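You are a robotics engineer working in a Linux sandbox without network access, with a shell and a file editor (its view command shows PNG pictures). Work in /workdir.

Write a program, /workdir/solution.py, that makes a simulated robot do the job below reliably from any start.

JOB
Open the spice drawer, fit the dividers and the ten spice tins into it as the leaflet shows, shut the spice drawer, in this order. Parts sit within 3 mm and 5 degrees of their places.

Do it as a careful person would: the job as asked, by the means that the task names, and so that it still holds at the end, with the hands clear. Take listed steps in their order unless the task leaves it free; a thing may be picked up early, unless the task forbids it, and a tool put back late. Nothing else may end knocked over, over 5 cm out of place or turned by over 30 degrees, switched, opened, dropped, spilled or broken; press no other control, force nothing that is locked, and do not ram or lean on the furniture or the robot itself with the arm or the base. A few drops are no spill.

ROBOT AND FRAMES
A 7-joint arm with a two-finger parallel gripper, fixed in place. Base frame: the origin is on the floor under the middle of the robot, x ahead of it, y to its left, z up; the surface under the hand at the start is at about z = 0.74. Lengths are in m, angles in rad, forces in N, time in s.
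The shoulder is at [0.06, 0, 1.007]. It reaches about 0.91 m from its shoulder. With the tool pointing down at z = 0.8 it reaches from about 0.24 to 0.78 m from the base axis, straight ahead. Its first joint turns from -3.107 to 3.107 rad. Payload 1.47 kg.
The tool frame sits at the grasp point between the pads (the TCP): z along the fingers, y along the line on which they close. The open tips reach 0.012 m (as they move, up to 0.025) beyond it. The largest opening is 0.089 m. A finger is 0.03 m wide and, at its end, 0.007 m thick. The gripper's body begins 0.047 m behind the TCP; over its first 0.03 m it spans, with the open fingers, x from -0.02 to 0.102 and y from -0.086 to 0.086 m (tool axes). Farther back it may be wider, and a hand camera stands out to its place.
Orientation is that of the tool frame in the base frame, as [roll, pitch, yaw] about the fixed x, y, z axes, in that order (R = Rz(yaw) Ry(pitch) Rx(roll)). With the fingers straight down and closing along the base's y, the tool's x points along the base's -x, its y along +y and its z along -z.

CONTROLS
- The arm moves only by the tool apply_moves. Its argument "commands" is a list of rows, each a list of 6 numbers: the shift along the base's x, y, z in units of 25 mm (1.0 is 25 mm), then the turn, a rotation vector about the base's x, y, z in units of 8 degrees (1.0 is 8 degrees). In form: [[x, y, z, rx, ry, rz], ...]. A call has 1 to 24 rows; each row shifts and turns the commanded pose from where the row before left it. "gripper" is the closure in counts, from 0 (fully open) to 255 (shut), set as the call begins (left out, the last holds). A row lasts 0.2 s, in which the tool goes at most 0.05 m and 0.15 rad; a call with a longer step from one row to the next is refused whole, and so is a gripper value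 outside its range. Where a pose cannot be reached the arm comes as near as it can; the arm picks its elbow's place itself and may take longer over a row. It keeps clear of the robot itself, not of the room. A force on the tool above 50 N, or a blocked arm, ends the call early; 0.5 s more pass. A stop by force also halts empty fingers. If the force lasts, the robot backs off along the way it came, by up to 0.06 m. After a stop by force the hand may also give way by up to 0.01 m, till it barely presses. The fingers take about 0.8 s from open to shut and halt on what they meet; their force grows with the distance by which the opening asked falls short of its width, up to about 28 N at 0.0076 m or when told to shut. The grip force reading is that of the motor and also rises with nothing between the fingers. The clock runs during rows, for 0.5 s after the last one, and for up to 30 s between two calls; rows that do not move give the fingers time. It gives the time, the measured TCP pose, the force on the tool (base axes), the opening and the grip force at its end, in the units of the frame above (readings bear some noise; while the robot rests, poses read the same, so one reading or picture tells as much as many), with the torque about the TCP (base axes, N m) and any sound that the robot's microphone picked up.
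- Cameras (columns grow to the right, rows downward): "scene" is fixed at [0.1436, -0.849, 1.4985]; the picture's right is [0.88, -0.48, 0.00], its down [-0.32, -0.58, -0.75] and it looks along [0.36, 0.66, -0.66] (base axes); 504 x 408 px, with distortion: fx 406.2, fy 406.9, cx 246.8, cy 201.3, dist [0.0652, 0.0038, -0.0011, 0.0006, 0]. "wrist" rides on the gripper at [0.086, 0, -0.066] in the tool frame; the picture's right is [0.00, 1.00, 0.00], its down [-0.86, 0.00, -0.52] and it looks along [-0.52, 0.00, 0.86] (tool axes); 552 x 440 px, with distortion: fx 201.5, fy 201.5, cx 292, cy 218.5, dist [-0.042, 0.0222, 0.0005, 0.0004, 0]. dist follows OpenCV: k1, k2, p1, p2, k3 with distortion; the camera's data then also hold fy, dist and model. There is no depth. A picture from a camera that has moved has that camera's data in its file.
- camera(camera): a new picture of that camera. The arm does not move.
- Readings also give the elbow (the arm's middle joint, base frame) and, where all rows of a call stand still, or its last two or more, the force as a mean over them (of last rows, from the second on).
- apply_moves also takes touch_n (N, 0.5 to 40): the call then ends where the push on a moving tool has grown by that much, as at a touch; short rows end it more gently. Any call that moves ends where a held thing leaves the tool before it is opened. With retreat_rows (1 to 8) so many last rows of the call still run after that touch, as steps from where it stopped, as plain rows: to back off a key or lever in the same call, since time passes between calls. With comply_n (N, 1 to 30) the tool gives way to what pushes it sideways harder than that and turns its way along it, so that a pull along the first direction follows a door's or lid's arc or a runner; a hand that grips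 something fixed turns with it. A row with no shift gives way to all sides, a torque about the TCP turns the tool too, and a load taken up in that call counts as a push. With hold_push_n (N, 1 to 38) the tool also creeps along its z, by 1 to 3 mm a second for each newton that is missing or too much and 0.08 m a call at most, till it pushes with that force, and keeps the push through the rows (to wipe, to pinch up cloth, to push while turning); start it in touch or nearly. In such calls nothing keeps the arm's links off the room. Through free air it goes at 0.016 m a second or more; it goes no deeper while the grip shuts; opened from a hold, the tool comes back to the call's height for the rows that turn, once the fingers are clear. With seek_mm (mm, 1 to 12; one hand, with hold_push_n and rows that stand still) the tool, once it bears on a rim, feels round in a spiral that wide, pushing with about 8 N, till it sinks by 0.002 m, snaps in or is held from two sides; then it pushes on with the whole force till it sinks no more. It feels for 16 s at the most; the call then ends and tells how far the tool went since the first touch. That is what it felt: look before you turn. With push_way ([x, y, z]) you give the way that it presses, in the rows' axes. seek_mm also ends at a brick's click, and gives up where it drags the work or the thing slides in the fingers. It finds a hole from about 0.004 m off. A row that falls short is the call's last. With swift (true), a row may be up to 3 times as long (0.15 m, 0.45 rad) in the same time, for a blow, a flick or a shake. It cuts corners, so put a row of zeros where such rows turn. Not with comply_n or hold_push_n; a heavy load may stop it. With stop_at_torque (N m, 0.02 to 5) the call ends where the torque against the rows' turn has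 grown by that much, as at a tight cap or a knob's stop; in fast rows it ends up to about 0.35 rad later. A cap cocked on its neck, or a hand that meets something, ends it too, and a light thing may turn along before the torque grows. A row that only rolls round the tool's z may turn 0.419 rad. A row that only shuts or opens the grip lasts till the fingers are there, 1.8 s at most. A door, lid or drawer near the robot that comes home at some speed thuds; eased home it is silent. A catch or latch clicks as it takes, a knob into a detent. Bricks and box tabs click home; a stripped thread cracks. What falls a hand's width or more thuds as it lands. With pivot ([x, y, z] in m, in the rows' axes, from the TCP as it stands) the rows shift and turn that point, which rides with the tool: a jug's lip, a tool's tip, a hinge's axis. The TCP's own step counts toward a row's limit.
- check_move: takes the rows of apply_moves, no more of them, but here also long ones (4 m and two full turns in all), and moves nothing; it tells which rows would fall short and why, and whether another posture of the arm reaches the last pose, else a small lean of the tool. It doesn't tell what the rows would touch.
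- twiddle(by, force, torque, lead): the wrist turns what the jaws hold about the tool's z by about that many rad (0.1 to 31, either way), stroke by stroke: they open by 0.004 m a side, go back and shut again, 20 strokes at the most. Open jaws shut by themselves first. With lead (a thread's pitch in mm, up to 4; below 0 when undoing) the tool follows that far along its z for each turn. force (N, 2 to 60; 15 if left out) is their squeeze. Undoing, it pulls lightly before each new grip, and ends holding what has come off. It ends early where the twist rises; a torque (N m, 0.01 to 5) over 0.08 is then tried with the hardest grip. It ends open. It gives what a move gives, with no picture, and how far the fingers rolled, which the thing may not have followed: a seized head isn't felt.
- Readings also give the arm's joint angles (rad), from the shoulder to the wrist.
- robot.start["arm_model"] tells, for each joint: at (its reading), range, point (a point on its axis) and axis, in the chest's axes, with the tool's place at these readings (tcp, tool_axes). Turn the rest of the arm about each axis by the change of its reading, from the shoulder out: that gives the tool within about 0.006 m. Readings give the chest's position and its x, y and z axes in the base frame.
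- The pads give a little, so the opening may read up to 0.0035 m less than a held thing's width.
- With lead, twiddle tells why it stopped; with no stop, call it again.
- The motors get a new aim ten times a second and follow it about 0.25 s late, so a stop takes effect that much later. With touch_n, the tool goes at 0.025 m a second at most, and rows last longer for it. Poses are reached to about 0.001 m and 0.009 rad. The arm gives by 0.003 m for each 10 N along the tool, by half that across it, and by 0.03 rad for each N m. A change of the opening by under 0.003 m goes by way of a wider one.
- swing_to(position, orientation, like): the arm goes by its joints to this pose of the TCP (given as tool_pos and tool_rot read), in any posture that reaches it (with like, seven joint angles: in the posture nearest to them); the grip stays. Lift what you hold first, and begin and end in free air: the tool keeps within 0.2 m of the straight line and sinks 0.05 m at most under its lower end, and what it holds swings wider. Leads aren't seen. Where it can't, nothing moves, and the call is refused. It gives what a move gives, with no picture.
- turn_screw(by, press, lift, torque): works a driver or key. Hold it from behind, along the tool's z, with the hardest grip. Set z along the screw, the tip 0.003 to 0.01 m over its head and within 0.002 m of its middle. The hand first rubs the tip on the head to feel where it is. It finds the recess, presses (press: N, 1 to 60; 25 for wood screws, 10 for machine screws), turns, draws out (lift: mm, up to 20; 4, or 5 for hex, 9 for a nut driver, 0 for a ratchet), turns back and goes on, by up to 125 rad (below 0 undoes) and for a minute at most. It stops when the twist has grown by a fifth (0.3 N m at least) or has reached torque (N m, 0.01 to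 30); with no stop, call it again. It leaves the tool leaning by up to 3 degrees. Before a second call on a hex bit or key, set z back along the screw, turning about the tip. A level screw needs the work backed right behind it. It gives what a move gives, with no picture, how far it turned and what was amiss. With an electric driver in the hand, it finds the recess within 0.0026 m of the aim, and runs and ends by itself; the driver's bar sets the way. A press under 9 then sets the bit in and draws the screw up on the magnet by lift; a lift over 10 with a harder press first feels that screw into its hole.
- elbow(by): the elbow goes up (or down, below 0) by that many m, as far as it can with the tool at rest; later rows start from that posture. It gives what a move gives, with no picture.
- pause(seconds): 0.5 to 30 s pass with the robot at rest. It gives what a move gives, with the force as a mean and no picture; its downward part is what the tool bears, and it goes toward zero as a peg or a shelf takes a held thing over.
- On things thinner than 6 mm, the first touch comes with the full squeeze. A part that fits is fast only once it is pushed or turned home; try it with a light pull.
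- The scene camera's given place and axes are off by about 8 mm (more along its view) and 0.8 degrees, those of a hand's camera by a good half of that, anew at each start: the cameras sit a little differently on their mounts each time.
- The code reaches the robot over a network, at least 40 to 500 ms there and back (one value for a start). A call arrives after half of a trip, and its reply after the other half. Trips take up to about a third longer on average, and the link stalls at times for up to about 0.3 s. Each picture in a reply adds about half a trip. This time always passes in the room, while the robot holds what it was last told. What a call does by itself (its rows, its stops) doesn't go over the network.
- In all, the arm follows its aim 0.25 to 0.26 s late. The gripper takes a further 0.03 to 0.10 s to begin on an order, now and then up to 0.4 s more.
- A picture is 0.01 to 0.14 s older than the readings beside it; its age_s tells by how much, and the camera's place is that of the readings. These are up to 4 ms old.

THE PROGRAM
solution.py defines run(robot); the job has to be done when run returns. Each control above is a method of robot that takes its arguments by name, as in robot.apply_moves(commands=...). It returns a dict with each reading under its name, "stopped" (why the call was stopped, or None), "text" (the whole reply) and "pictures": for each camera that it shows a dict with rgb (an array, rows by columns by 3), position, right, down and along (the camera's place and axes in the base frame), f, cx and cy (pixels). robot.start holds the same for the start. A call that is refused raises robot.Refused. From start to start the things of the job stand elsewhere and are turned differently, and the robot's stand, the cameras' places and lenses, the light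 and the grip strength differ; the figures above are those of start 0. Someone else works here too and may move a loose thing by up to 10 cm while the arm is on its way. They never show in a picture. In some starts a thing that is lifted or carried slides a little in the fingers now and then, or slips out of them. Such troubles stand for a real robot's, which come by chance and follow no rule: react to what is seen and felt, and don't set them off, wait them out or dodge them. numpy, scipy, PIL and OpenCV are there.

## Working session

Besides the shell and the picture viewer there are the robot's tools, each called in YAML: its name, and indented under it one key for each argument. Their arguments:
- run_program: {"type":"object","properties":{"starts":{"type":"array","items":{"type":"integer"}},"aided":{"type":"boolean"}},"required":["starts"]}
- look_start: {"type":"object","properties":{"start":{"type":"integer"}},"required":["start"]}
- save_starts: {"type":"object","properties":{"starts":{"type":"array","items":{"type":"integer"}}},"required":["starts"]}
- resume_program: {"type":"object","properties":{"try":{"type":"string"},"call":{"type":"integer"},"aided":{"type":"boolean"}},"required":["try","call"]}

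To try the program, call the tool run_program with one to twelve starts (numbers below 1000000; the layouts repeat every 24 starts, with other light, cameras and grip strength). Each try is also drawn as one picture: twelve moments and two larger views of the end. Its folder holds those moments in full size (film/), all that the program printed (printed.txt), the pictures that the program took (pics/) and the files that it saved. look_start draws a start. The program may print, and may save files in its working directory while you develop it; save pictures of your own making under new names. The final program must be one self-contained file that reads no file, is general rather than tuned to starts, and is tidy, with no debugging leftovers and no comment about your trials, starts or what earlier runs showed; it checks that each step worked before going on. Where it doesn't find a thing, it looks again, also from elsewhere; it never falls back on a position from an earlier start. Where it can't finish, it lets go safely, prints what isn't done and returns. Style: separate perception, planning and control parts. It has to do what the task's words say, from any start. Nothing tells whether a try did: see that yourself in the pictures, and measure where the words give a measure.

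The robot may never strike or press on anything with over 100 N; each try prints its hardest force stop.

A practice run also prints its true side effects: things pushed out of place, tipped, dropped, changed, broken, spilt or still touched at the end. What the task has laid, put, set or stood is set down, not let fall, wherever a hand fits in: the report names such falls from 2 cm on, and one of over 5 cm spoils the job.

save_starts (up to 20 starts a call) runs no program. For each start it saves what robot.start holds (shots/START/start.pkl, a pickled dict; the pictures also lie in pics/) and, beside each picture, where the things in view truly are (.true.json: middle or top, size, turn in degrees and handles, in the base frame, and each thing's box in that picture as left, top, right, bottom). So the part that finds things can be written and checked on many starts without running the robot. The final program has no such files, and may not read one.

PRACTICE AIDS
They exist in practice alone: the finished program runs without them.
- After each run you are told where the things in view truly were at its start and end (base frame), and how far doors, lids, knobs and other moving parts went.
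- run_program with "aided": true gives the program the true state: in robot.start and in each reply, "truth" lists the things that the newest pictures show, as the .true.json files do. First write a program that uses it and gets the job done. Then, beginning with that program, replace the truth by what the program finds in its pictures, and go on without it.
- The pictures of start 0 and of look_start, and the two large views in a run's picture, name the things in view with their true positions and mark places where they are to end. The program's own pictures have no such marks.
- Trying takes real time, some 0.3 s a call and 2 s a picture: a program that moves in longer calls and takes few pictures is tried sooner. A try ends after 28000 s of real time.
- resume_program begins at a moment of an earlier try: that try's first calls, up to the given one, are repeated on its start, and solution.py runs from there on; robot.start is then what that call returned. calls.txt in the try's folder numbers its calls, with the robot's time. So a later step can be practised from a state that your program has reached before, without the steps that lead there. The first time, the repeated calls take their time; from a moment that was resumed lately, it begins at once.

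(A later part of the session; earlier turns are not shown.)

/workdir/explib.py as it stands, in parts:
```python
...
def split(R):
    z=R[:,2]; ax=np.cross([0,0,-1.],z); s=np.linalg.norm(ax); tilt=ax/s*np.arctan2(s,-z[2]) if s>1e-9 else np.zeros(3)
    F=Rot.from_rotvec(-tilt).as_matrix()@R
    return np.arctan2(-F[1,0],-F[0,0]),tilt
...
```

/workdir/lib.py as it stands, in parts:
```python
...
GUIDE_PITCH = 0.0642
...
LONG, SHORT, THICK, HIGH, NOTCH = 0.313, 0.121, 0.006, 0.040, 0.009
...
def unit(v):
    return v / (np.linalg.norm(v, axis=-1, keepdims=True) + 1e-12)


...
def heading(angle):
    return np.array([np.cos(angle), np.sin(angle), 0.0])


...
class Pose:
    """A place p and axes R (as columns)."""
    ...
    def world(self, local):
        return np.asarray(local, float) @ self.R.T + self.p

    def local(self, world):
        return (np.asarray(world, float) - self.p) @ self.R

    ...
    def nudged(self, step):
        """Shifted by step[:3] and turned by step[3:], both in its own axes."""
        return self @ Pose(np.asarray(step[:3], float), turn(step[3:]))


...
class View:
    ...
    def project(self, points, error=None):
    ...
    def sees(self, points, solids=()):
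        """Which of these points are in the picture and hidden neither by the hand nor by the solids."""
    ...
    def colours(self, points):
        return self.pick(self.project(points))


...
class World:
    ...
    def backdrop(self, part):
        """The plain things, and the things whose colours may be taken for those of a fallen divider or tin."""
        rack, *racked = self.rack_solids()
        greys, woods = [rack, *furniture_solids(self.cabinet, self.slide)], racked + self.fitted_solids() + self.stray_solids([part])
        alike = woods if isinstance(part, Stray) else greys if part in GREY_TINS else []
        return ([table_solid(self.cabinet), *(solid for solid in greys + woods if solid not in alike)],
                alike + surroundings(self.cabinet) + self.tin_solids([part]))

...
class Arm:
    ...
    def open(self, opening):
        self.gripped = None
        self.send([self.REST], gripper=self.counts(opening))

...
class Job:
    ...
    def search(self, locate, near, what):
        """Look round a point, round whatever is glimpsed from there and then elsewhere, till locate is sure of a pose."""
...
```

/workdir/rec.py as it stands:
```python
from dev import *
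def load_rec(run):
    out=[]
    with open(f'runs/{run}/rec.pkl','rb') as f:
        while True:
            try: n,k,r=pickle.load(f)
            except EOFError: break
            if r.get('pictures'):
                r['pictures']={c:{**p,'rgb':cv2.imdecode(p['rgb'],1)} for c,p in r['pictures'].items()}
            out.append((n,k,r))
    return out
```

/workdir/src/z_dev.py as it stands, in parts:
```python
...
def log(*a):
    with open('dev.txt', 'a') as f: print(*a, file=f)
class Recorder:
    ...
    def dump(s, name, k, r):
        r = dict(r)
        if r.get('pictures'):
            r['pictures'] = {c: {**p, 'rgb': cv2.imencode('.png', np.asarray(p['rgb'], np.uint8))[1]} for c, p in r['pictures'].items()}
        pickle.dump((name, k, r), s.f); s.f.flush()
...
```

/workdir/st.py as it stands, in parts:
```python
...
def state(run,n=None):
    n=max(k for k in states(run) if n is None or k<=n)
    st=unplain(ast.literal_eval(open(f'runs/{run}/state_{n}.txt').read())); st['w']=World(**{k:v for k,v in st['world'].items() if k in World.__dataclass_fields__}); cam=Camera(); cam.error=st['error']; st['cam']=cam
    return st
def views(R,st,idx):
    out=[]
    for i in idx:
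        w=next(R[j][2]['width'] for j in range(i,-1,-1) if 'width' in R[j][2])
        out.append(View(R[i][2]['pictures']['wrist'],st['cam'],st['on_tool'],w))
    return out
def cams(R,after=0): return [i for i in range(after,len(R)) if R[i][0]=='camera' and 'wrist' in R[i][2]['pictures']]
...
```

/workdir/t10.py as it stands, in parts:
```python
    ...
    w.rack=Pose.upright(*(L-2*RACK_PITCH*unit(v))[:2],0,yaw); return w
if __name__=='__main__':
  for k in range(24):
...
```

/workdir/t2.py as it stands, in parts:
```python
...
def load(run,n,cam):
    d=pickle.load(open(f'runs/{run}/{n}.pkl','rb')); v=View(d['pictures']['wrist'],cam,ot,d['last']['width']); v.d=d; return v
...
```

```bash
cd /workdir && sed -n 262,333p src/b_see.py; sed -n 440,535p src/b_see.py; cat t64.py
```

```text
def best_of(fits):
    """Of several (value, fit) pairs the first, unless another is clearly better."""
    return max(fits, key=lambda pair: pair[1].support + 0.05 * (pair is fits[0]))


def rod_outline(start, end, radius, eye):
    """The two lines along which a round rod is seen against its background."""
    start, end = np.array(start, float), np.array(end, float)
    axis = unit(end - start)
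    towards = (eye - start) - axis * (axis @ (eye - start))
    cosine = min(radius / (np.linalg.norm(towards) + 1e-9), 1.0)
    sides = [radius * (cosine * unit(towards) + s * np.sqrt(1 - cosine ** 2) * np.cross(axis, unit(towards))) for s in (-1, 1)]
    return [(start + side, end + side) for side in sides]


def rectangle(x_range, half_width, z):
    corners = [(x_range[0], -half_width, z), (x_range[0], half_width, z), (x_range[1], half_width, z), (x_range[1], -half_width, z)]
    return [(corners[k - 1], corners[k]) for k in range(4)]


# ======================================================================================
# Perception: the cabinet and its drawer
# ======================================================================================

def search_cabinet(views, near=None):
    """Find the cabinet's dark top, anywhere within reach or near a guess. Gives its frame and a score up to 1."""
    middle, half_depth = np.mean(CABINET_X), np.ptp(CABINET_X) / 2
    if near is None:
        plane = Plane(Pose.upright(0, 0, CABINET_TOP), (-1.1, 1.2), (-1.15, 1.15), 0.007)
        yaws = np.radians(np.arange(0, 180, 3))
    else:
        plane = Plane(Pose.upright(*near.world((middle, 0, CABINET_TOP))), (-0.34, 0.34), (-0.34, 0.34), 0.004)
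        yaws = near.yaw + np.radians(np.arange(-9, 9.1, 1.5))
    directions, dark, sightings = 0j, 0.0, 1e-6
    for view in views:
        edges, seen = plane.edge_field(view)
        directions, sightings = directions + edges, sightings + seen
        dark += seen & (view.colours(plane.points).mean(-1) < 0.62 * np.percentile(view.rgb.mean(-1), 75))
    directions, dark = ndimage.gaussian_filter(directions / sightings, 1.0) * 1.3, dark / sightings
    distance = np.hypot(plane.points[..., 0], plane.points[..., 1])
    rim, tangents = lines(rectangle((-half_depth, half_depth), CABINET_HALF, 0), plane.step)
    inside = np.array(list(product(np.linspace(-0.85, 0.85, 9) * half_depth, np.linspace(-0.9, 0.9, 17) * CABINET_HALF, [0])))

    def score_turned(R):
        along = tangents @ R.T
        rimmed = plane.agreement(directions, rim @ R.T, np.arctan2(along[:, 1], along[:, 0]) + np.pi / 2)
        return rimmed * plane.mean_over(dark, inside @ R.T) * ((distance > 0.45) & (distance < 1.0))

    top, score = plane.best_pose(yaws, score_turned)
    away = top.yaw if heading(top.yaw) @ top.p > 0 else top.yaw + np.pi
    return Pose.upright(*(top.p - middle * heading(away)), away), score


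def furniture_outline(slide, eye):
    """Clear edges of the cabinet and of the drawer, in the cabinet's frame."""
    fixed = rectangle(CABINET_X, CABINET_HALF, CABINET_TOP)
    fixed.append(rectangle(CABINET_X, PANEL_HALF, CABINET_TOP - BOARD)[1])
    eye = eye + slide * X
    moving = rod_outline((0, 0.012 - HANDLE_HALF, HANDLE_Z), (0, HANDLE_HALF - 0.012, HANDLE_Z), HANDLE_RADIUS, eye)
    for s in (-1, 1):
        moving += rod_outline((0.01, s * HANDLE_HALF, HANDLE_Z), (PANEL_X[0] - 0.006, s * HANDLE_HALF, HANDLE_Z), HANDLE_RADIUS, eye)
    if slide > TRAVEL / 2:
        moving += rectangle(PANEL_X, PANEL_HALF, PANEL_Z[1])
        for x, half in ((TRAY_X[1], TRAY_HALF), (TRAY_X[1] + BACK_WALL, TRAY_HALF + SIDE_WALL)):
            moving += [edge for k, edge in enumerate(rectangle((TRAY_X[0], x), half, TRAY_TOP)) if k != 1]
    return np.array(fixed), np.array(moving) - slide * X


def furniture_edges(cabinet, slide, view):
    points, tangents = lines(np.vstack(furniture_outline(slide, cabinet.local(view.eye))), 0.005)
    return cabinet.world(points), tangents @ cabinet.R.T

                colour = lid_colour(near, pose.p + TIN_HEIGHT / 2 * Z, white, solids)
                tins.append(pose)
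                costs.append([colour_miss(colour, name) + 4 * max(1.6 - score - fit.support, 0) for name in TIN_COLOURS])
    if not tins:
        return {}
    costs, all_names = np.array(costs), list(TIN_COLOURS)
    return {all_names[j]: tins[i] for i, j in zip(*linear_sum_assignment(np.minimum(costs, 8)))
            if costs[i, j] < 6.5 and all_names[j] in names}


# ======================================================================================
# Perception: dividers and their rack
# ======================================================================================

def woodiness(colours, white):
    """From 0 to 1, how much each colour looks like a divider's."""
    red, green, blue = np.moveaxis(np.maximum(colours, 1) / white, -1, 0)
    return (np.clip((0.82 - blue / red) / 0.15, 0, 1) * np.clip((blue / red - 0.22) / 0.1, 0, 1)
            * np.clip((0.17 - np.abs(green / red - 0.8)) / 0.06, 0, 1) * np.clip((red - 0.25) / 0.15, 0, 1))


def search_rack(view, plane, filled, yaws, white, solids):
    """Find the rack by the dividers in its filled slots (slot: length). Gives its frame and a score up to 1."""
    upper, lower = (plane.points + (z - plane.frame.p[2]) * Z for z in (RACK_FLOOR + HIGH - 0.001, RACK_TOP + 0.004))
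    wood = np.minimum(*(woodiness(view.colours(points), white) * view.sees(points, solids) for points in (upper, lower)))

    def pattern(slots, start, end, aside):
        return lines([((s * (length / 2 * start[0] + start[1]), (slot - 2) * RACK_PITCH + y, 0),
                       (s * (length / 2 * end[0] + end[1]), (slot - 2) * RACK_PITCH + y, 0))
                      for slot, length in slots.items() for s in (-1, 1) for y in aside], plane.step)[0]

    next_slots = {min(filled) - 1: SHORT, max(filled) + 1: SHORT}
    patterns = [(1.0, pattern(filled, (0, 0), (1, 0), (-0.0015, 0.0015))), (-0.4, pattern(filled, (0, 0), (1, 0), (-0.013, 0.013))),
                (-0.4, pattern(filled, (1, 0.002), (1, 0.022), (0,))), (-0.4, pattern(next_slots, (0, 0), (1, 0), (0,)))]
    return plane.best_pose(yaws, lambda R: sum(weight * plane.mean_over(wood, offsets @ R.T) for weight, offsets in patterns))


def wood_view(view, white):
    """The view with wood made to stand out, and shadows played down."""
    red, _, blue = np.eye(3) * white.mean() / white
    return view.mixed(np.column_stack([1.5 * (red - blue), np.full(3, 0.07), np.zeros(3)]))


def divider_outline(length, eye):
    """A divider's outer edges as the eye sees them, and the near lips of the notches on top of the long one."""
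    x, y, z = length / 2, THICK / 2, HIGH / 2
    notches = [(k - 1.5) * GUIDE_PITCH for k in range(4)] if length == LONG else []
    stops = [-x, *(at + s * NOTCH / 2 for at in notches for s in (-1, 1)), x]
    along = [((a + 0.001, s * y, z), (b - 0.001, s * y, z)) for a, b in zip(stops[::2], stops[1::2]) for s in (-1, 1)]
    upright = [((e * x, s * y, 0.002 - z), (e * x, s * y, z - 0.002)) for e in (-1, 1) for s in (-1, 1)]
    lips = [(at + np.sign(eye[0] - at) * NOTCH / 2, z) for at in notches]
    ends = [(e * x, -z if e * eye[0] > x else z) for e in (-1, 1)]
    across = [((at, -0.5 * y, level), (at, 0.5 * y, level)) for at, level in lips + ends]
    return tuple(np.vstack(part) for part in zip(lines(along, 0.005), lines(upright, 0.005), lines(across, 0.0003)))


def fit_standing_divider(views, guess, length, solids):
    """Fit an upright divider whose height is known and whose place is known to a few millimetres."""
    fits = [fit_pose(views, guess.shifted(along * guess.R[:, 0]), partial(divider_outline, length), (0.004, 0.003, 0, 0, 0, 0.03),
                     (6, 4, 3, 2), solids, partial(divider_solid, length=length)) for along in (0, -0.006, 0.006)]
    return best_of(fits)


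def rack_outline(eye):
    """The ends and top edges of the rack's ribs, and the rim of its base."""
    edges = [edge for slot in range(5) for s in (-1, 1) for edge in np.array(
        rectangle((-RACK_HALF[0], RACK_HALF[0]), 0.0027, RACK_TOP)) + ((slot - 2) * RACK_PITCH + s * (RIB_PAIR / 2 - 0.0027)) * Y]
    return lines(edges + rectangle((-RACK_HALF[0], RACK_HALF[0]), RACK_HALF[1], RACK_FLOOR), 0.004)


def search_bare_rack(view, plane, yaws, white, solids):
    """Find the rack as a black patch of its size. Gives its frame and a score up to 1."""
    points = plane.points + (RACK_FLOOR + 0.003 - plane.frame.p[2]) * Z
    black = ((view.colours(points) / white).mean(-1) < 0.6) & view.sees(points, solids)
    inside = np.array(list(product(np.linspace(-1, 1, 23) * RACK_HALF[0], np.linspace(-1, 1, 43) * RACK_HALF[1], [0])))
    around = np.vstack([lines(rectangle((-RACK_HALF[0] - d, RACK_HALF[0] + d), RACK_HALF[1] + d, 0), plane.step)[0]
                        for d in (0.003, 0.007, 0.011)])
    return plane.best_pose(yaws, lambda R: plane.mean_over(black, inside @ R.T) - plane.mean_over(black, around @ R.T))


def locate_rack(view, plane, yaws, filled, white, solids):
    """The rack's frame, by its dividers if it holds any, and a score up to 1."""
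    spread, reaches = (0.004, 0.004, 0, 0, 0, 0.03), (5, 3, 2, 2)
    if not filled:
        rough, score = search_bare_rack(view, plane, yaws, white, solids)
        return fit_pose([view], rough, rack_outline, spread, reaches, solids)[0], score

    def outline(eye):
        slots = [(rack_slot(Pose.upright(0, 0), slot).p, length) for slot, length in filled.items()]
        parts = [(divider_outline(length, eye - at), at) for at, length in slots]
        return np.vstack([points + at for (points, _), at in parts]), np.vstack([tangents for (_, tangents), _ in parts])

    rough, score = search_rack(view, plane, filled, yaws, white, solids)
    return fit_pose([wood_view(view, white)], rough, outline, spread, reaches, solids)[0], score


from st import *
import glob
for run in sys.argv[1:]:
    R=load_rec(run); ns=states(run); out=[]; good=none=0; errs=[]
    for n in [i for i,(name,k,r) in enumerate(R) if name=='camera' and i>ns[2] and 'wrist' in r['pictures']]:
        st=state(run,n); w=st['w']
        T=[t['now'] for t in R[n][2]['truth'] if 'now' in t]
        if not T: continue
        v=views(R,st,[n])[0]
        for exp in (T[0],T[0]+0.025,T[0]+0.008):
            a=locate_drawer(v,w.cabinet,exp,w.tin_solids())
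            if a is None: none+=1; out+=[f"{n} none with held"] if exp==T[0] and R[n-1][2].get("width",1)<0.047 and R[n-1][2].get("gripper_force",0)>10 else []
            elif abs(a-T[0])<0.002: good+=1; errs.append(a-T[0])
            else:
                f=measure_slide(v,w.cabinet,a,w.tin_solids())[1]; g=measure_slide(v,w.cabinet,T[0],w.tin_solids())[1]
                out.append(f"{n}:exp {exp*1e3:.0f} true {T[0]*1e3:.0f} got {a*1e3:.1f} ({f.support:.2f},{f.count}) vs ({g.support:.2f},{g.count})")
    print(run,good,none,np.mean(errs)*1e3,np.std(errs)*1e3,'\n  '+'\n  '.join(out),flush=True)
```

```bash
cd /workdir && cat > mkflip.py <<'EOF'
from st import *
import re,glob
out=[]
for run in sorted(glob.glob('runs/01[45]*')):
    run=run[5:]; R=None; n=0; seen=[]
    for l in open(f'runs/{run}/dev.txt'):
        m=re.match(r'\s*#(\d+) t',l)
        if m: n=int(m[1])
        m=re.search(r'locate_fallen_divider True P\[(.*?)\]y(\S+) z-row \[(.*?)\] err\[(.*?)\] true \[\((\S+), (\S+),',l)
        if not m: continue
        p,yaw,row,err,tilt=np.array(m[1].split(),float)/1e3,np.radians(float(m[2])),np.array(m[3].split(),float)/100,np.array(m[4].split(),float),float(m[6])
        if np.linalg.norm(err)>5: continue
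        if sum(np.linalg.norm(p-q)<0.003 for q in seen)>=2: continue
        seen.append(p)
        R=R or load_rec(run); s=state(run,n); w=s['w']
        x=heading(yaw)*np.sqrt(1-row[0]**2)+row[0]*Z; h=unit(np.cross(Z,x)); u=np.cross(x,h); f=np.arctan2(row[1],row[2]); y=np.cos(f)*h+np.sin(f)*u
        pose=Pose(p,np.column_stack([x,y,np.cross(x,y)]))
        idx=[i for i in cams(R) if i<=n+1][-3:]
        T=[t for t in R[idx[-1]][2]['truth'] if 'divider' in t['name']]
        if not T: continue
        t=min(T,key=lambda t:np.linalg.norm(p-t['centre'])); length=LONG if 'long' in t['name'] else SHORT
        stray=min([q for q in w.strays if q.length==length],key=lambda q:np.linalg.norm(q.pose.p-p),default=None)
        if stray is None: continue
        pred=np.degrees(np.arccos(np.clip(row[2],-1,1)))
        label=0 if abs(tilt-90)<8 else 1 if abs(tilt-pred)<abs(tilt-180+pred) else -1
        V=views(R,s,idx)
        for v in V: v.rgb=v.rgb.astype(np.uint8)
        out.append(dict(run=run,n=n,pose=pose,length=length,label=label,tilt=tilt,views=V,white=w.white,backdrop=w.backdrop(stray)))
    print(run,len(out),flush=True)
pickle.dump(out,open('flip.pkl','wb'))
print([(o['run'],o['n'],o['tilt']) for o in out if o['label']<0])
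print([sum(o['label']==k for o in out) for k in (1,0,-1)])
EOF
timeout 570 python mkflip.py | tail -3
```

```text
015_start9 155
[('014_start18', 129, 122.0), ('015_start15', 261, 143.0), ('015_start18', 119, 180.0), ('015_start18', 139, 180.0), ('015_start18', 172, 180.0), ('015_start18', 193, 180.0), ('015_start18', 200, 180.0), ('015_start18', 220, 180.0), ('015_start18', 358, 180.0), ('015_start2', 477, 68.0), ('015_start20', 113, 149.0), ('015_start6', 273, 130.0), ('015_start8', 220, 112.0), ('015_start8', 574, 180.0), ('015_start8', 588, 180.0), ('015_start9', 116, 156.0), ('015_start9', 123, 156.0)]
[61, 77, 17]
```

```bash
cd /workdir && cat > t75.py <<'EOF'
from st import *
D=pickle.load(open('flip.pkl','rb'))
def contrasts(view,pose,length,solids):
    """per strip: contrast and weight"""
    spots,level=([(k-1.5)*GUIDE_PITCH for k in range(4)],1) if length==LONG else ([0.0],-1)
    eye=pose.local(view.eye); s=np.sign(eye[1]); xs=np.arange(-18,19)*0.001
    out=[]
    for spot in spots:
        for kind,strip,normal in (('face',[(s*THICK/2,level*z) for z in (0.008,0.011,0.014,0.017)],s*Y),('edge',[(y,level*HIGH/2) for y in (-0.0012,0,0.0012)],level*Z)):
            pts=np.array([[(spot+x,y,z) for x in xs] for y,z in strip])
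            facing=unit(eye-pts[1,18])@normal
            if facing<=0: continue
            seen=view.sees(pose.world(pts),solids).all(1)
            if not seen.any(): continue
            prof=np.log(view.colours(pose.world(pts[seen])).clip(0)+10).mean(0)
            prof=ndimage.uniform_filter1d(prof,4,axis=0)
            mid,l,r=prof[12:-12],prof[2:-22],prof[22:-2]
            c=(np.linalg.norm(mid-(l+r)/2,axis=1)-np.linalg.norm(l-r,axis=1)/2).max()
            px=np.linalg.norm(np.subtract(*view.project(pose.world(pts[[0,-1],18]))))
            out.append((kind,c,facing,seen.mean(),px))
    return out
if __name__=='__main__':
    rows=[]
    for o in D:
        for v in o['views']: v.rgb=v.rgb.astype(np.float32)
        solids=o['backdrop'][0]+o['backdrop'][1]
        o['c']=[[c for v in o['views'] for c in contrasts(v,p,o['length'],solids)] for p in (o['pose'],o['pose'].nudged((0,0,0,np.pi,0,0)))]
    for kind in ('face','edge'):
        for lo,hi in ((0,.15),(.15,.3),(.3,.5),(.5,.75),(.75,1)):
            for truth in (0,1):
                c=[x[1] for o in D if o['label'] for x in o['c'][truth if o['label']>0 else 1-truth] if x[0]==kind and lo<x[2]<=hi]
                print(kind,lo,hi,'notch' if truth==0 else 'plain',len(c),np.percentile(c,[5,25,50,75,95]) if c else '')
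    pickle.dump([{k:o[k] for k in ('run','n','label','tilt','c','length','pose')} for o in D],open('flipc.pkl','wb'))
EOF
python t75.py
```

```text
face 0 0.15 notch 73 [-0.01  0.02  0.07  0.29  0.9 ]
face 0 0.15 plain 72 [-0.01 -0.    0.02  0.06  0.38]
face 0.15 0.3 notch 72 [0.15 0.37 0.87 1.3  2.17]
face 0.15 0.3 plain 82 [-0.03  0.01  0.03  0.07  0.17]
face 0.3 0.5 notch 146 [0.23 0.38 0.78 1.36 2.07]
face 0.3 0.5 plain 152 [-0.04  0.    0.02  0.04  0.11]
face 0.5 0.75 notch 77 [0.53 0.88 1.36 2.06 2.77]
face 0.5 0.75 plain 79 [-0.05 -0.    0.01  0.02  0.05]
face 0.75 1 notch 93 [0.37 1.01 1.35 2.44 3.26]
face 0.75 1 plain 92 [-0.04 -0.    0.    0.01  0.05]
edge 0 0.15 notch 5 [0.17 0.21 1.23 2.46 2.5 ]
edge 0 0.15 plain 11 [-0.06  0.04  0.07  0.15  0.29]
edge 0.15 0.3 notch 11 [0.15 0.58 0.91 1.45 2.77]
edge 0.15 0.3 plain 24 [0.02 0.03 0.07 0.1  0.17]
edge 0.3 0.5 notch 21 [0.29 0.39 0.5  0.78 2.55]
edge 0.3 0.5 plain 25 [0.01 0.05 0.09 0.13 0.26]
edge 0.5 0.75 notch 51 [0.31 0.56 0.96 1.27 2.07]
edge 0.5 0.75 plain 54 [-0.02  0.01  0.03  0.06  0.14]
edge 0.75 1 notch 102 [0.28 0.46 0.92 1.57 2.79]
edge 0.75 1 plain 145 [-0.03  0.01  0.02  0.04  0.09]
```

```bash
cd /workdir && cat > t76.py <<'EOF'
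from st import *
D=pickle.load(open('flipc.pkl','rb'))
res=[]
for o in D:
    e=[sum(np.clip(c[1]/0.2-1,-1,1)*c[2]*c[3] for c in cs if c[2]>0.15) for cs in o['c']]
    res.append((e[0]-e[1],o))
for lab in (1,-1,0):
    for L in (LONG,SHORT):
        print(lab,L,np.sort([r for r,o in res if o['label']==lab and o['length']==L]).round(1))
print([(o['run'],o['n'],o['tilt'],round(r,2)) for r,o in res if (r*(o['label'] or 1))<0.5])
EOF
python t76.py
```

```text
1 0.313 [ 3.4  5.7  7.3  7.6  7.6 10.  10.1 10.2 11.  11.4 12.4 12.9 13.5 13.7 13.9 13.9 14.8 15.9 19.7 19.8 19.9 20.9 21.1 21.3]
1 0.121 [1.4 1.7 1.9 2.1 2.4 3.1 3.1 3.2 3.3 3.3 3.3 3.4 3.4 3.4 3.4 3.5 3.5 3.6 3.6 3.7 3.7 3.8 3.8 3.8 4.1 4.2 4.7 4.7 4.8 5.  5.  5.2 5.3 5.3 5.5 5.5 5.6]
-1 0.313 [-21.3 -13.1 -12.9 -12.8 -11.9 -11.9 -11.4 -11.3 -10.4  -9.9  -7.4]
-1 0.121 [-3.4 -3.  -1.9 -1.7 -0.9  3. ]
0 0.313 [ 6.1  6.4  6.5  8.3 16.4 17.  17.  17.  17.1 17.2 17.4 17.6 17.7 17.8 17.8 18.1 18.5 18.6 18.9 19.1 19.4 19.9 20.7 20.8 21.1 21.3 22.2 22.3]
0 0.121 [4.1 4.6 4.8 4.9 4.9 4.9 4.9 4.9 5.  5.  5.  5.  5.1 5.1 5.1 5.1 5.2 5.3 5.3 5.3 5.3 5.4 5.4 5.4 5.4 5.4 5.4 5.5 5.5 5.5 5.5 5.5 5.5 5.5 5.6 5.6 5.6 5.7 5.7 5.7 5.8 5.8 5.9 5.9 5.9 5.9 5.9 6.  6. ]
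[('015_start2', 477, 68.0, np.float64(2.96))]
```

```bash
cd /workdir && awk '/> fit_divider 4/{f=1} f' runs/015_start6/dev.txt | sed -n 14,62p | cut -c1-235; grep -n "STOP" runs/015_start6/dev.txt | grep -v "changed by\|left the" | cut -c1-250
```

```text
        < take_standing P[31.1  0.1 24.1]y180.0
        #343 t799 to [-23.2 625.2 816.7] err [-0.2 -0.4 -0.6] [-0.  -0.1  0.1] F[-0.1, -0.2, -0.9] T[0.0, -0.02, 0.01] w5.8 q3 0.37 q7 0.83 short divider in tool [30.4  0.  24.1] tilt 0 
      < take_racked P[31.1  0.1 24.1]y180.0
    < fetch_divider P[31.1  0.1 24.1]y180.0
    > insert_divider 4 P[31.1  0.1 24.1]y180.0 #343
DROP at [-23.8 625.3 894.7] after 3
      #347 t804 to [350.4 327.2 894. ] err [-374.1  298.2   -0.8] [ 0.2 -0.  14.5] F[-0.07, -0.22, -0.05] T[0.0, 0.0, 0.01] w16.1 q3 0.40 q7 0.81 
    > leave_slipped  #347
      #348 t806 to [-23.8 625.3 954.7] err [-0.5 -0.6 -1. ] [0.  0.  0.1] F[0.2, 0.2, -0.3] T[0.0, -0.02, 0.02] w16.1 q3 0.41 q7 0.80 
    < leave_slipped .
    > find_stray SP[-23.7 625.4 762. ]y0.0 #348
      #349 t808 to [ 25.1 636.3 932. ] err [ 0.7 -0.2 -0.6] [-0.2  0.3 -0. ] F[0.2, 0.2, -0.8] T[0.04, 0.03, 0.0] w88.8 q3 0.26 q7 1.49 
      #351 t812 to [-30.3 675.  932. ] err [-0.7 -0.1 -0.3] [-0.3  0.1  0.1] F[-0.37, 0.24, 0.08] T[-0.01, -0.02, 0.01] w88.8 q3 0.48 q7 0.14 
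      #353 t815 to [-73.6 623.1 932. ] err [-0.4  0.6 -0.1] [0.2 0.  0.3] F[-0.3, 0.24, 0.26] T[-0.03, 0.01, 0.02] w88.8 q3 0.76 q7 -1.15 
      = locate_drawer None from 170.87 true [0.1677] (0.2s)
      = locate_fallen_divider True P[ 20.3 642.7 753. ]y62.2 z-row [ -0.3  83.9 -54.4] err[0.3 0.7 0. ] true [(63.0, 122, [0.74, 0.766])] (11.2s)
    > fetch_divider 0.1210 #354
      = plan_grasp w40 o56 P[ 28.1 640.9 777.2]y62.2 in part [ 2.  24.5 -6.7] lean [10.5 20.3 -0. ] cost 0.63 (3.5s)
      > right_divider SP[ 20.3 642.7 753. ]y62.2 . #354
        > grip_fallen . . #354
          > reach_in . #354
            #355 t835 to [ 48.7 630.2 832.5] err [-0.5  0.3  0.3] [-0.1 -0.1  0.1] F[0.1, 0.3, -0.3] T[-0.03, -0.01, -0.03] w56.4 q3 0.53 q7 0.31 
            #356 t837 to [ 36.7 636.5 800.3] err [ 0.   0.5 -0.8] [-0.1 -0.1  0.1] F[-0.2, -0.2, 0.0] T[-0.02, 0.0, -0.02] w56.4 q3 0.50 q7 0.33 
            #357 t840 to [ 25.3 642.4 769.9] err [ 2.1 -1.   3.1] [-0.2 -0.2  0.1] F[0.3, -0.2, 0.5] T[0.01, -0.07, 0.02] w56.4 q3 0.48 q7 0.34 STOP row 11: the force on the tool changed b
          < reach_in True
          #360 t845 to [ 47.4 630.9 828.6] err [ 1.5 -0.1  2.2] [-0.4 -0.2 -0.1] F[0.2, -0.4, -0.1] T[0.0, -0.02, 0.0] w56.0 q3 0.52 q7 0.32 
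    > find_stray SP[ 20.3 642.7 753. ]y62.2 #360
      #361 t849 to [ 69.7 650.2 923. ] err [ 1.7 -0.1  1. ] [-0.2  0.1  0.3] F[0.25, -0.08, -0.01] T[0.0, 0.0, 0.01] w89.0 q3 0.21 q7 1.47 
      #363 t853 to [ 17.2 692.6 923. ] err [ 1.8 -1.   1.1] [-0.1 -0.1  0. ] F[0.3, 0.4, 0.1] T[0.03, -0.01, -0.02] w89.0 q3 0.47 q7 0.17 
      #365 t856 to [-29.7 644.  923. ] err [ 0.2 -0.1  0.4] [ 0.  -0.2  0.1] F[-0.7, 1.0, 0.3] T[-0.02, -0.01, 0.0] w89.0 q3 0.72 q7 -1.16 
      = locate_drawer None from 170.87 true [0.1677] (1.2s)
      = locate_fallen_divider True P[ 24.7 641.6 751.2]y60.1 z-row [ -0.5  92.1 -38.9] err[-0.3  1.6  4.2] true [(61.0, 103, [0.74, 0.755])] (10.3s)
    > fetch_divider 0.1210 #366
      = plan_grasp w40 o50 P[ 35.8 644.5 774.7]y59.6 in part [ 7.9 24.9 -1.6] lean [12.2 19.4 -0. ] cost 0.39 (3.2s)
      > right_divider SP[ 24.7 641.6 751.2]y60.1 . #366
        > grip_fallen . . #366
          > reach_in . #366
            #367 t876 to [ 55.6 632.  830. ] err [-0.6 -1.3 -0.7] [-0.2  0.1 -0.2] F[-0.1, -0.1, 0.3] T[0.02, -0.03, -0.03] w49.9 q3 0.52 q7 0.34 
            #368 t878 to [ 44.1 639.3 797.7] err [-0.2 -0.6  0.1] [-0.1  0.  -0.1] F[0.7, 0.1, -0.7] T[-0.03, 0.0, -0.04] w49.9 q3 0.50 q7 0.36 
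            #369 t881 to [ 33.2 646.2 767.3] err [ 1.7 -1.4  5.8] [-0.2 -0.  -0.2] F[0.2, -1.2, 0.4] T[-0.02, -0.01, -0.01] w49.9 q3 0.48 q7 0.37 STOP row 12: the force on the tool changed b
          < reach_in True
          #372 t886 to [ 55.  632.4 828.3] err [-1.2 -0.2  0.3] [-0.   0.  -0.1] F[-0.7, -0.6, 0.7] T[0.01, -0.01, -0.01] w49.5 q3 0.52 q7 0.34 
    > find_stray SP[ 24.7 641.6 751.2]y60.1 #372
      #373 t889 to [ 74.2 648.7 921.2] err [-0.1 -0.9  0.1] [0.2 0.  0.1] F[0.3, 0.26, 0.19] T[0.03, 0.0, 0.0] w88.6 q3 0.21 q7 1.48 
      #375 t893 to [ 21.9 691.5 921.2] err [ 0.3 -0.8 -0. ] [-0.1 -0.  -0. ] F[0.08, 0.2, 0.06] T[-0.04, 0.01, 0.03] w88.6 q3 0.43 q7 0.12 
      #377 t896 to [-25.3 643.2 921.2] err [-0.2 -0.7 -0.7] [ 0.2 -0.   0. ] F[-0.28, -0.22, 0.02] T[0.0, 0.0, -0.01] w88.6 q3 0.70 q7 -1.16 
      = locate_drawer None from 170.87 true [0.1677] (0.2s)
      = locate_fallen_divider True P[  7.6 654.4 760. ]y59.8 z-row [  0.2 -90.3  43. ] err[-0.4  3.4 12. ] true [(60.0, 105, [0.74, 0.756])] (12.2s)
    > fetch_divider 0.1210 #378
107:    #65 t148 to [204.  323.  808.2] err [3.3 2.7 0.7] [0.3 0.1 0.1] F[1.0, 1.9, 0.2] T[0.12, -0.03, 0.12] w14.8 q3 0.10 q7 0.02 spice drawer in tool [19.2 74.2 64.5] tilt None STOP row 10: the force on the tool changed b
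186:          #124 t325 to [417.6 461.4 882.7] err [ 0.5  1.5 20.7] [-0.1 -0.   0.1] F[-0.2, 0.3, 0.2] T[0.09, 0.05, 0.06] w6.1 q3 -0.12 q7 -1.48 long divider in tool [-1.2  0.  29.4] tilt 0 STOP row 20: the force on the tool changed b
208:      #138 t350 to [304.2 417.  842.8] err [0.9 0.3 7.7] [-0.2 -0.2  0. ] F[0.3, -0.6, -0.5] T[-0.07, -0.08, 0.03] w5.9 q3 -0.41 q7 1.74 long divider in tool [ 0.1  0.3 23.5] tilt 0 STOP row 16: the force on the tool changed b
219:      #147 t363 to [303.9 418.1 801.3] err [0.7 0.9 4.1] [0.1 0.1 0. ] F[-0.1, -0.8, -0.1] T[0.04, 0.05, 0.02] w5.9 q3 -0.38 q7 1.69 long divider in tool [ 0.4 -0.2 23.4] tilt 0 STOP row 14: the force on the tool changed b
271:          #177 t434 to [460.7 418.3 881.5] err [ 0.8 -0.  18.6] [-0.2 -0.1 -0.2] F[-0.9, -0.3, 1.4] T[-0.06, -0.01, -0.05] w5.9 q3 -0.41 q7 1.47 short divider in tool [12.4  0.5 26.2] tilt 0 STOP row 21: the force on the tool changed b
297:      #193 t467 to [215.8 465.5 801.5] err [0.6 0.3 4.2] [-0.1  0.   0.2] F[1.2, 1.2, -0.1] T[0.01, 0.01, -0.03] w5.8 q3 0.05 q7 0.47 short divider in tool [31.1 -0.3 23.5] tilt 0 STOP row 14: the force on the tool changed b
356:      #227 t537 to [261.  420.  842.4] err [-0.5  0.6  9.6] [0.  0.2 0.1] F[1.3, 0.0, 0.7] T[-0.01, 0.0, 0.0] w5.8 q3 0.08 q7 0.35 short divider in tool [29.   0.1 23.9] tilt 0 STOP row 14: the force on the tool changed b
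374:      #243 t558 to [262.5 423.  800.9] err [ 1.  -0.5  5.1] [0.1 0.1 0. ] F[2.2, -2.3, 0.1] T[0.0, 0.05, 0.0] w5.8 q3 0.08 q7 0.36 short divider in tool [29.   0.1 24. ] tilt 0 STOP row 14: the force on the tool changed b
384:      #251 t573 to [204.2 322.9 808.2] err [2.7 3.1 0.6] [ 0.2 -0.1  0.1] F[0.6, 0.9, -0.1] T[-0.06, -0.09, -0.16] w15.0 q3 0.30 q7 0.01 spice drawer in tool [18.8 74.3 64.6] tilt None STOP row 11: the force on the tool changed b
456:            #298 t706 to [ -9.7 550.1 757.1] err [0.4 0.9 4.8] [ 0.  -0.1  0.1] F[-0.3, 0.0, 0.9] T[0.0, 0.03, 0.01] w55.8 q3 0.34 q7 0.98 STOP row 12: the force on the tool changed b
475:          #315 t744 to [469.5 409.5 882.7] err [ 1.1  0.8 20.8] [0.  0.1 0.2] F[1.1, -0.6, 1.4] T[0.01, 0.06, 0.05] w5.7 q3 -0.30 q7 1.47 short divider in tool [ 0.6 -0.1 29.5] tilt 1 STOP row 21: the force on the tool changed b
501:      #331 t780 to [305.2 373.2 802.8] err [0.3 0.3 4. ] [0.  0.  0.1] F[0.0, 0.2, -0.1] T[-0.02, 0.0, 0.0] w6.2 q3 0.14 q7 0.23 short divider in tool [31.8  0.1 24.8] tilt 0 STOP row 14: the force on the tool changed b
546:            #357 t840 to [ 25.3 642.4 769.9] err [ 2.1 -1.   3.1] [-0.2 -0.2  0.1] F[0.3, -0.2, 0.5] T[0.01, -0.07, 0.02] w56.4 q3 0.48 q7 0.34 STOP row 11: the force on the tool changed b
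562:            #369 t881 to [ 33.2 646.2 767.3] err [ 1.7 -1.4  5.8] [-0.2 -0.  -0.2] F[0.2, -1.2, 0.4] T[-0.02, -0.01, -0.01] w49.9 q3 0.48 q7 0.37 STOP row 12: the force on the tool changed b
634:            #418 t1073 to [-16.  661.3 778.1] err [-0.2 -0.1  4.1] [-0.1  0.1 -0.1] F[-0.5, 0.2, 0.4] T[0.0, 0.0, 0.01] w49.3 q3 0.28 q7 0.77 STOP row 11: the force on the tool changed b
650:            #430 t1112 to [-22.3 661.6 777.1] err [-0.1 -0.6  5.6] [-0.2 -0.  -0. ] F[0.9, -0.7, 0.1] T[0.01, -0.01, 0.03] w50.1 q3 0.30 q7 0.68 STOP row 11: the force on the tool changed b
666:            #442 t1150 to [-30.  645.5 776.3] err [0.5 0.7 5.3] [-0.   0.1 -0.1] F[0.4, 0.0, 0.7] T[0.0, 0.01, 0.03] w55.5 q3 0.30 q7 0.71 STOP row 11: the force on the tool changed b
733:          #495 t1297 to [469.5 409.5 882.7] err [ 0.1  0.7 23.7] [ 0.1 -0.4 -0.1] F[-0.5, -0.6, 0.4] T[0.04, 0.01, 0.01] w6.2 q3 0.14 q7 1.62 short divider in tool [-2.5  0.  32.4] tilt 180 STOP row 20: the force on the tool changed b
742:      #505 t1316 to [204.2 322.8 808.2] err [2.1 2.7 2.4] [ 0.4 -0.3 -0. ] F[-0.6, -1.3, 2.3] T[-0.06, 0.09, 0.01] w14.9 q3 0.57 q7 -0.01 spice drawer in tool [19.7 73.9 66.8] tilt None STOP row 12: the force on the tool changed b
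792:      #535 t1376 to [347.  324.6 842.5] err [-0.2  0.  -0.7] [ 0.1  0.1 -0.2] F[0.7, 0.0, 0.0] T[0.0, 0.01, 0.02] w6.0 q3 -0.01 q7 0.06 short divider in tool [31.5 -0.2 22.8] tilt 179 STOP row 23: the force on the tool changed b
803:      #542 t1392 to [447.1 432.  877. ] err [-0.1 -0.5 19.8] [0.5 0.3 0.6] F[-0.3, -0.2, 0.4] T[-0.01, 0.02, -0.01] w6.0 q3 -0.02 q7 1.60 short divider in tool [31.7  0.7 22.5] tilt 180 STOP row 21: the force on the tool changed b
839:      #565 t1437 to [347.2 324.6 842.8] err [0.2 0.  7.8] [-0.1  0.  -0. ] F[-0.3, 0.6, -0.2] T[0.0, 0.02, -0.03] w6.0 q3 0.35 q7 0.09 short divider in tool [31.9  0.1 22.5] tilt 180 STOP row 16: the force on the tool changed b
847:      #571 t1445 to [347.2 324.7 801.3] err [ 0.1  0.4 23.1] [ 0.1  0.  -0. ] F[-0.8, 0.7, 0.1] T[0.01, -0.02, 0.03] w6.0 q3 0.35 q7 0.11 short divider in tool [30.8 -0.1 22.4] tilt 180 STOP row 10: the force on the tool changed b
857:      #578 t1458 to [347.3 324.7 842.8] err [-0.  -0.2  7. ] [-0.1 -0.1  0. ] F[0.4, -0.4, -0.2] T[0.0, 0.04, 0.02] w6.0 q3 0.36 q7 0.09 short divider in tool [31.3 -0.7 22.8] tilt 179 STOP row 16: the force on the tool changed b
872:      #589 t1479 to [448.3 431.8 877.3] err [-0.1 -0.7 19.9] [0.3 0.2 0.2] F[-0.6, -0.9, 0.4] T[0.07, 0.01, 0.04] w6.0 q3 0.27 q7 1.70 short divider in tool [31.2  0.3 23. ] tilt 180 STOP row 21: the force on the tool changed b
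894:      #603 t1506 to [347.3 324.7 843.3] err [ 0.8 -0.1  8.3] [ 0.1 -0.  -0. ] F[-0.6, -0.6, 0.4] T[0.01, -0.05, 0.01] w6.0 q3 0.62 q7 0.10 short divider in tool [31.3 -0.4 23.7] tilt 180 STOP row 15: the force on the tool changed b
903:      #610 t1515 to [347.8 324.5 801.8] err [ 0.4  0.2 23.3] [ 0.1 -0.  -0. ] F[-0.2, 0.6, 1.2] T[0.04, 0.02, -0.03] w6.0 q3 0.61 q7 0.15 short divider in tool [31.1 -0.4 23.2] tilt 180 STOP row 10: the force on the tool changed b
938:      #633 t1562 to [447.8 431.8 877.8] err [ 0.2 -0.6 20.2] [0.  0.4 0.1] F[-0.1, 0.2, 1.3] T[0.01, 0.04, -0.01] w6.0 q3 0.46 q7 1.76 short divider in tool [31.4  0.1 22.8] tilt 179 STOP row 20: the force on the tool changed b
960:      #647 t1590 to [346.9 324.2 842.9] err [ 0.7 -0.2  8. ] [ 0.1 -0.2 -0.1] F[-0.6, -1.4, -0.8] T[0.01, 0.0, -0.02] w6.0 q3 0.93 q7 0.14 short divider in tool [32.1 -0.5 22.8] tilt 180 STOP row 15: the force on the tool changed b
993:      #670 t1630 to [346.7 324.2 842.9] err [ 0.3 -0.2  7.1] [-0.  -0.2  0. ] F[-0.5, -0.6, 0.2] T[0.0, 0.01, -0.01] w6.0 q3 0.90 q7 0.14 short divider in tool [32.6 -0.  22.9] tilt 179 STOP row 16: the force on the tool changed b
1009:      #682 t1651 to [492.3 387.2 877.4] err [-1.   0.7 20. ] [-0.2 -0.2 -0.2] F[-0.3, 0.2, 0.4] T[-0.02, -0.01, -0.01] w6.0 q3 0.84 q7 -1.31 short divider in tool [31.6 -0.2 23.1] tilt 180 STOP row 20: the force on the tool changed b
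1031:      #695 t1673 to [347.3 324.7 842.5] err [0.4 0.1 7.9] [ 0.1 -0.3  0.2] F[-0.9, -0.4, 0.2] T[0.05, -0.03, -0.02] w5.9 q3 0.81 q7 0.12 short divider in tool [31.4  0.2 22.6] tilt 180 STOP row 16: the force on the tool changed b
1079:      #729 t1734 to [448.6 432.  877. ] err [-0.6 -0.4 20. ] [-0.1  0.1  0. ] F[0.7, 0.1, 0.7] T[0.03, 0.04, 0.01] w5.9 q3 0.61 q7 1.83 short divider in tool [30.8 -0.2 23. ] tilt 180 STOP row 21: the force on the tool changed b
1140:      #768 t1812 to [492.1 387.8 877.9] err [ 0.   0.3 19.6] [-0.2 -0.2 -0.2] F[-0.8, 0.5, -0.2] T[0.0, 0.01, 0.0] w6.1 q3 1.11 q7 -1.19 short divider in tool [31.9  0.4 23.4] tilt 180 STOP row 21: the force on the tool changed b
1201:      #806 t1885 to [491.8 387.6 877.6] err [ 0.3  0.6 20. ] [ 0.  -0.1 -0.2] F[0.1, 0.5, 0.5] T[-0.01, 0.02, -0.01] w5.8 q3 1.11 q7 -1.19 short divider in tool [31.8  0.3 23.5] tilt 180 STOP row 21: the force on the tool changed b
1237:      #828 t1924 to [348.2 325.6 841.7] err [0.4 0.1 9.2] [-0.2  0.2  0. ] F[0.5, -0.1, 0.9] T[0.02, -0.02, -0.05] w6.1 q3 1.22 q7 0.25 short divider in tool [30.4 -0.  22.7] tilt 180 STOP row 14: the force on the tool changed b
1270:      #852 t1966 to [447.9 431.2 876.2] err [ 0.7  0.2 21. ] [-0.5 -0.6 -0.2] F[0.0, -0.7, 0.5] T[-0.01, 0.02, 0.03] w6.1 q3 0.82 q7 1.93 short divider in tool [30.7  0.6 23.5] tilt 180 STOP row 20: the force on the tool changed b
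1306:      #875 t2012 to [347.5 324.9 843.5] err [-0.5  0.   0.5] [0.1 0.2 0.1] F[0.4, -0.6, -0.5] T[-0.03, -0.01, 0.01] w5.8 q3 1.38 q7 0.43 short divider in tool [32.  -0.7 23.9] tilt 180 STOP row 23: the force on the tool changed b
1331:      #891 t2045 to [492.1 387.9 878. ] err [ 1.1 -1.7 20.3] [ 0.2 -0.2 -0. ] F[-0.2, 0.7, 0.1] T[-0.02, -0.03, -0.02] w5.8 q3 1.26 q7 -1.12 short divider in tool [31.9  0.3 24.2] tilt 180 STOP row 20: the force on the tool changed b
1369:      #915 t2087 to [346.8 324.1 843.7] err [-0.3  0.2  6.9] [-0.2 -0.2  0.1] F[-0.3, 0.7, 0.3] T[0.0, -0.05, -0.01] w6.0 q3 -0.24 q7 0.05 short divider in tool [32.  -0.2 23.6] tilt 179 STOP row 16: the force on the tool changed b
1391:      #932 t2112 to [346.7 324.2 843.7] err [-0.3 -0.1  5.2] [ 0.   0.  -0.3] F[-0.4, -0.4, 1.4] T[0.04, 0.0, -0.01] w6.0 q3 -0.21 q7 0.05 short divider in tool [32.2 -0.4 22.9] tilt 178 STOP row 18: the force on the tool changed b
1401:      #940 t2123 to [346.1 323.5 802.2] err [ 1.   0.7 22.4] [ 0.3 -0.1 -0.1] F[0.4, 0.7, 0.3] T[0.01, -0.01, 0.01] w6.0 q3 -0.20 q7 0.04 short divider in tool [32.3 -0.  22.7] tilt 178 STOP row 10: the force on the tool changed b
1408:      #945 t2136 to [492.3 387.3 878.2] err [ 0.5 -0.2 20.2] [-0.3 -0.2 -0.3] F[0.1, 0.5, 1.0] T[-0.02, -0.02, -0.01] w6.0 q3 -0.15 q7 -1.67 short divider in tool [32.5 -0.1 23.2] tilt 179 STOP row 21: the force on the tool changed b
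1458:      #976 t2191 to [347.  324.5 842.9] err [ 0.3 -0.   7.8] [-0.2  0.  -0. ] F[0.2, 0.6, -0.2] T[-0.02, 0.03, 0.0] w6.0 q3 -0.08 q7 0.06 short divider in tool [31.3 -0.7 23.7] tilt 180 STOP row 16: the force on the tool changed b
1466:      #982 t2199 to [347.1 324.4 801.4] err [ 1.   0.7 23.5] [ 0.3 -0.4 -0. ] F[1.4, 1.3, 0.5] T[0.0, 0.01, -0.02] w6.0 q3 -0.07 q7 0.06 short divider in tool [31.5  0.6 23.2] tilt 179 STOP row 10: the force on the tool changed b
1473:      #987 t2212 to [447.7 432.3 877.4] err [ 0.  -0.2 20.1] [ 0.1  0.4 -0.1] F[-0.7, -0.4, 0.7] T[0.01, 0.04, 0.03] w6.0 q3 -0.13 q7 1.58 short divider in tool [31.5 -0.3 23.4] tilt 180 STOP row 21: the force on the tool changed b
1523:      #1019 t2274 to [347.3 324.8 843. ] err [-0.2  0.3  7.5] [-0.1  0.3 -0.2] F[1.1, -0.7, 0.2] T[0.02, 0.03, -0.01] w5.8 q3 0.25 q7 0.08 short divider in tool [31.2 -0.  23.2] tilt 180 STOP row 15: the force on the tool changed b
1539:      #1031 t2296 to [492.  388.1 877.5] err [ 0.2 -0.  19.9] [-0.2 -0.5  0.3] F[-0.3, -0.1, 0.7] T[0.0, 0.0, -0.04] w5.8 q3 0.29 q7 -1.52 short divider in tool [31.5 -0.1 23. ] tilt 180 STOP row 21: the force on the tool changed b
```

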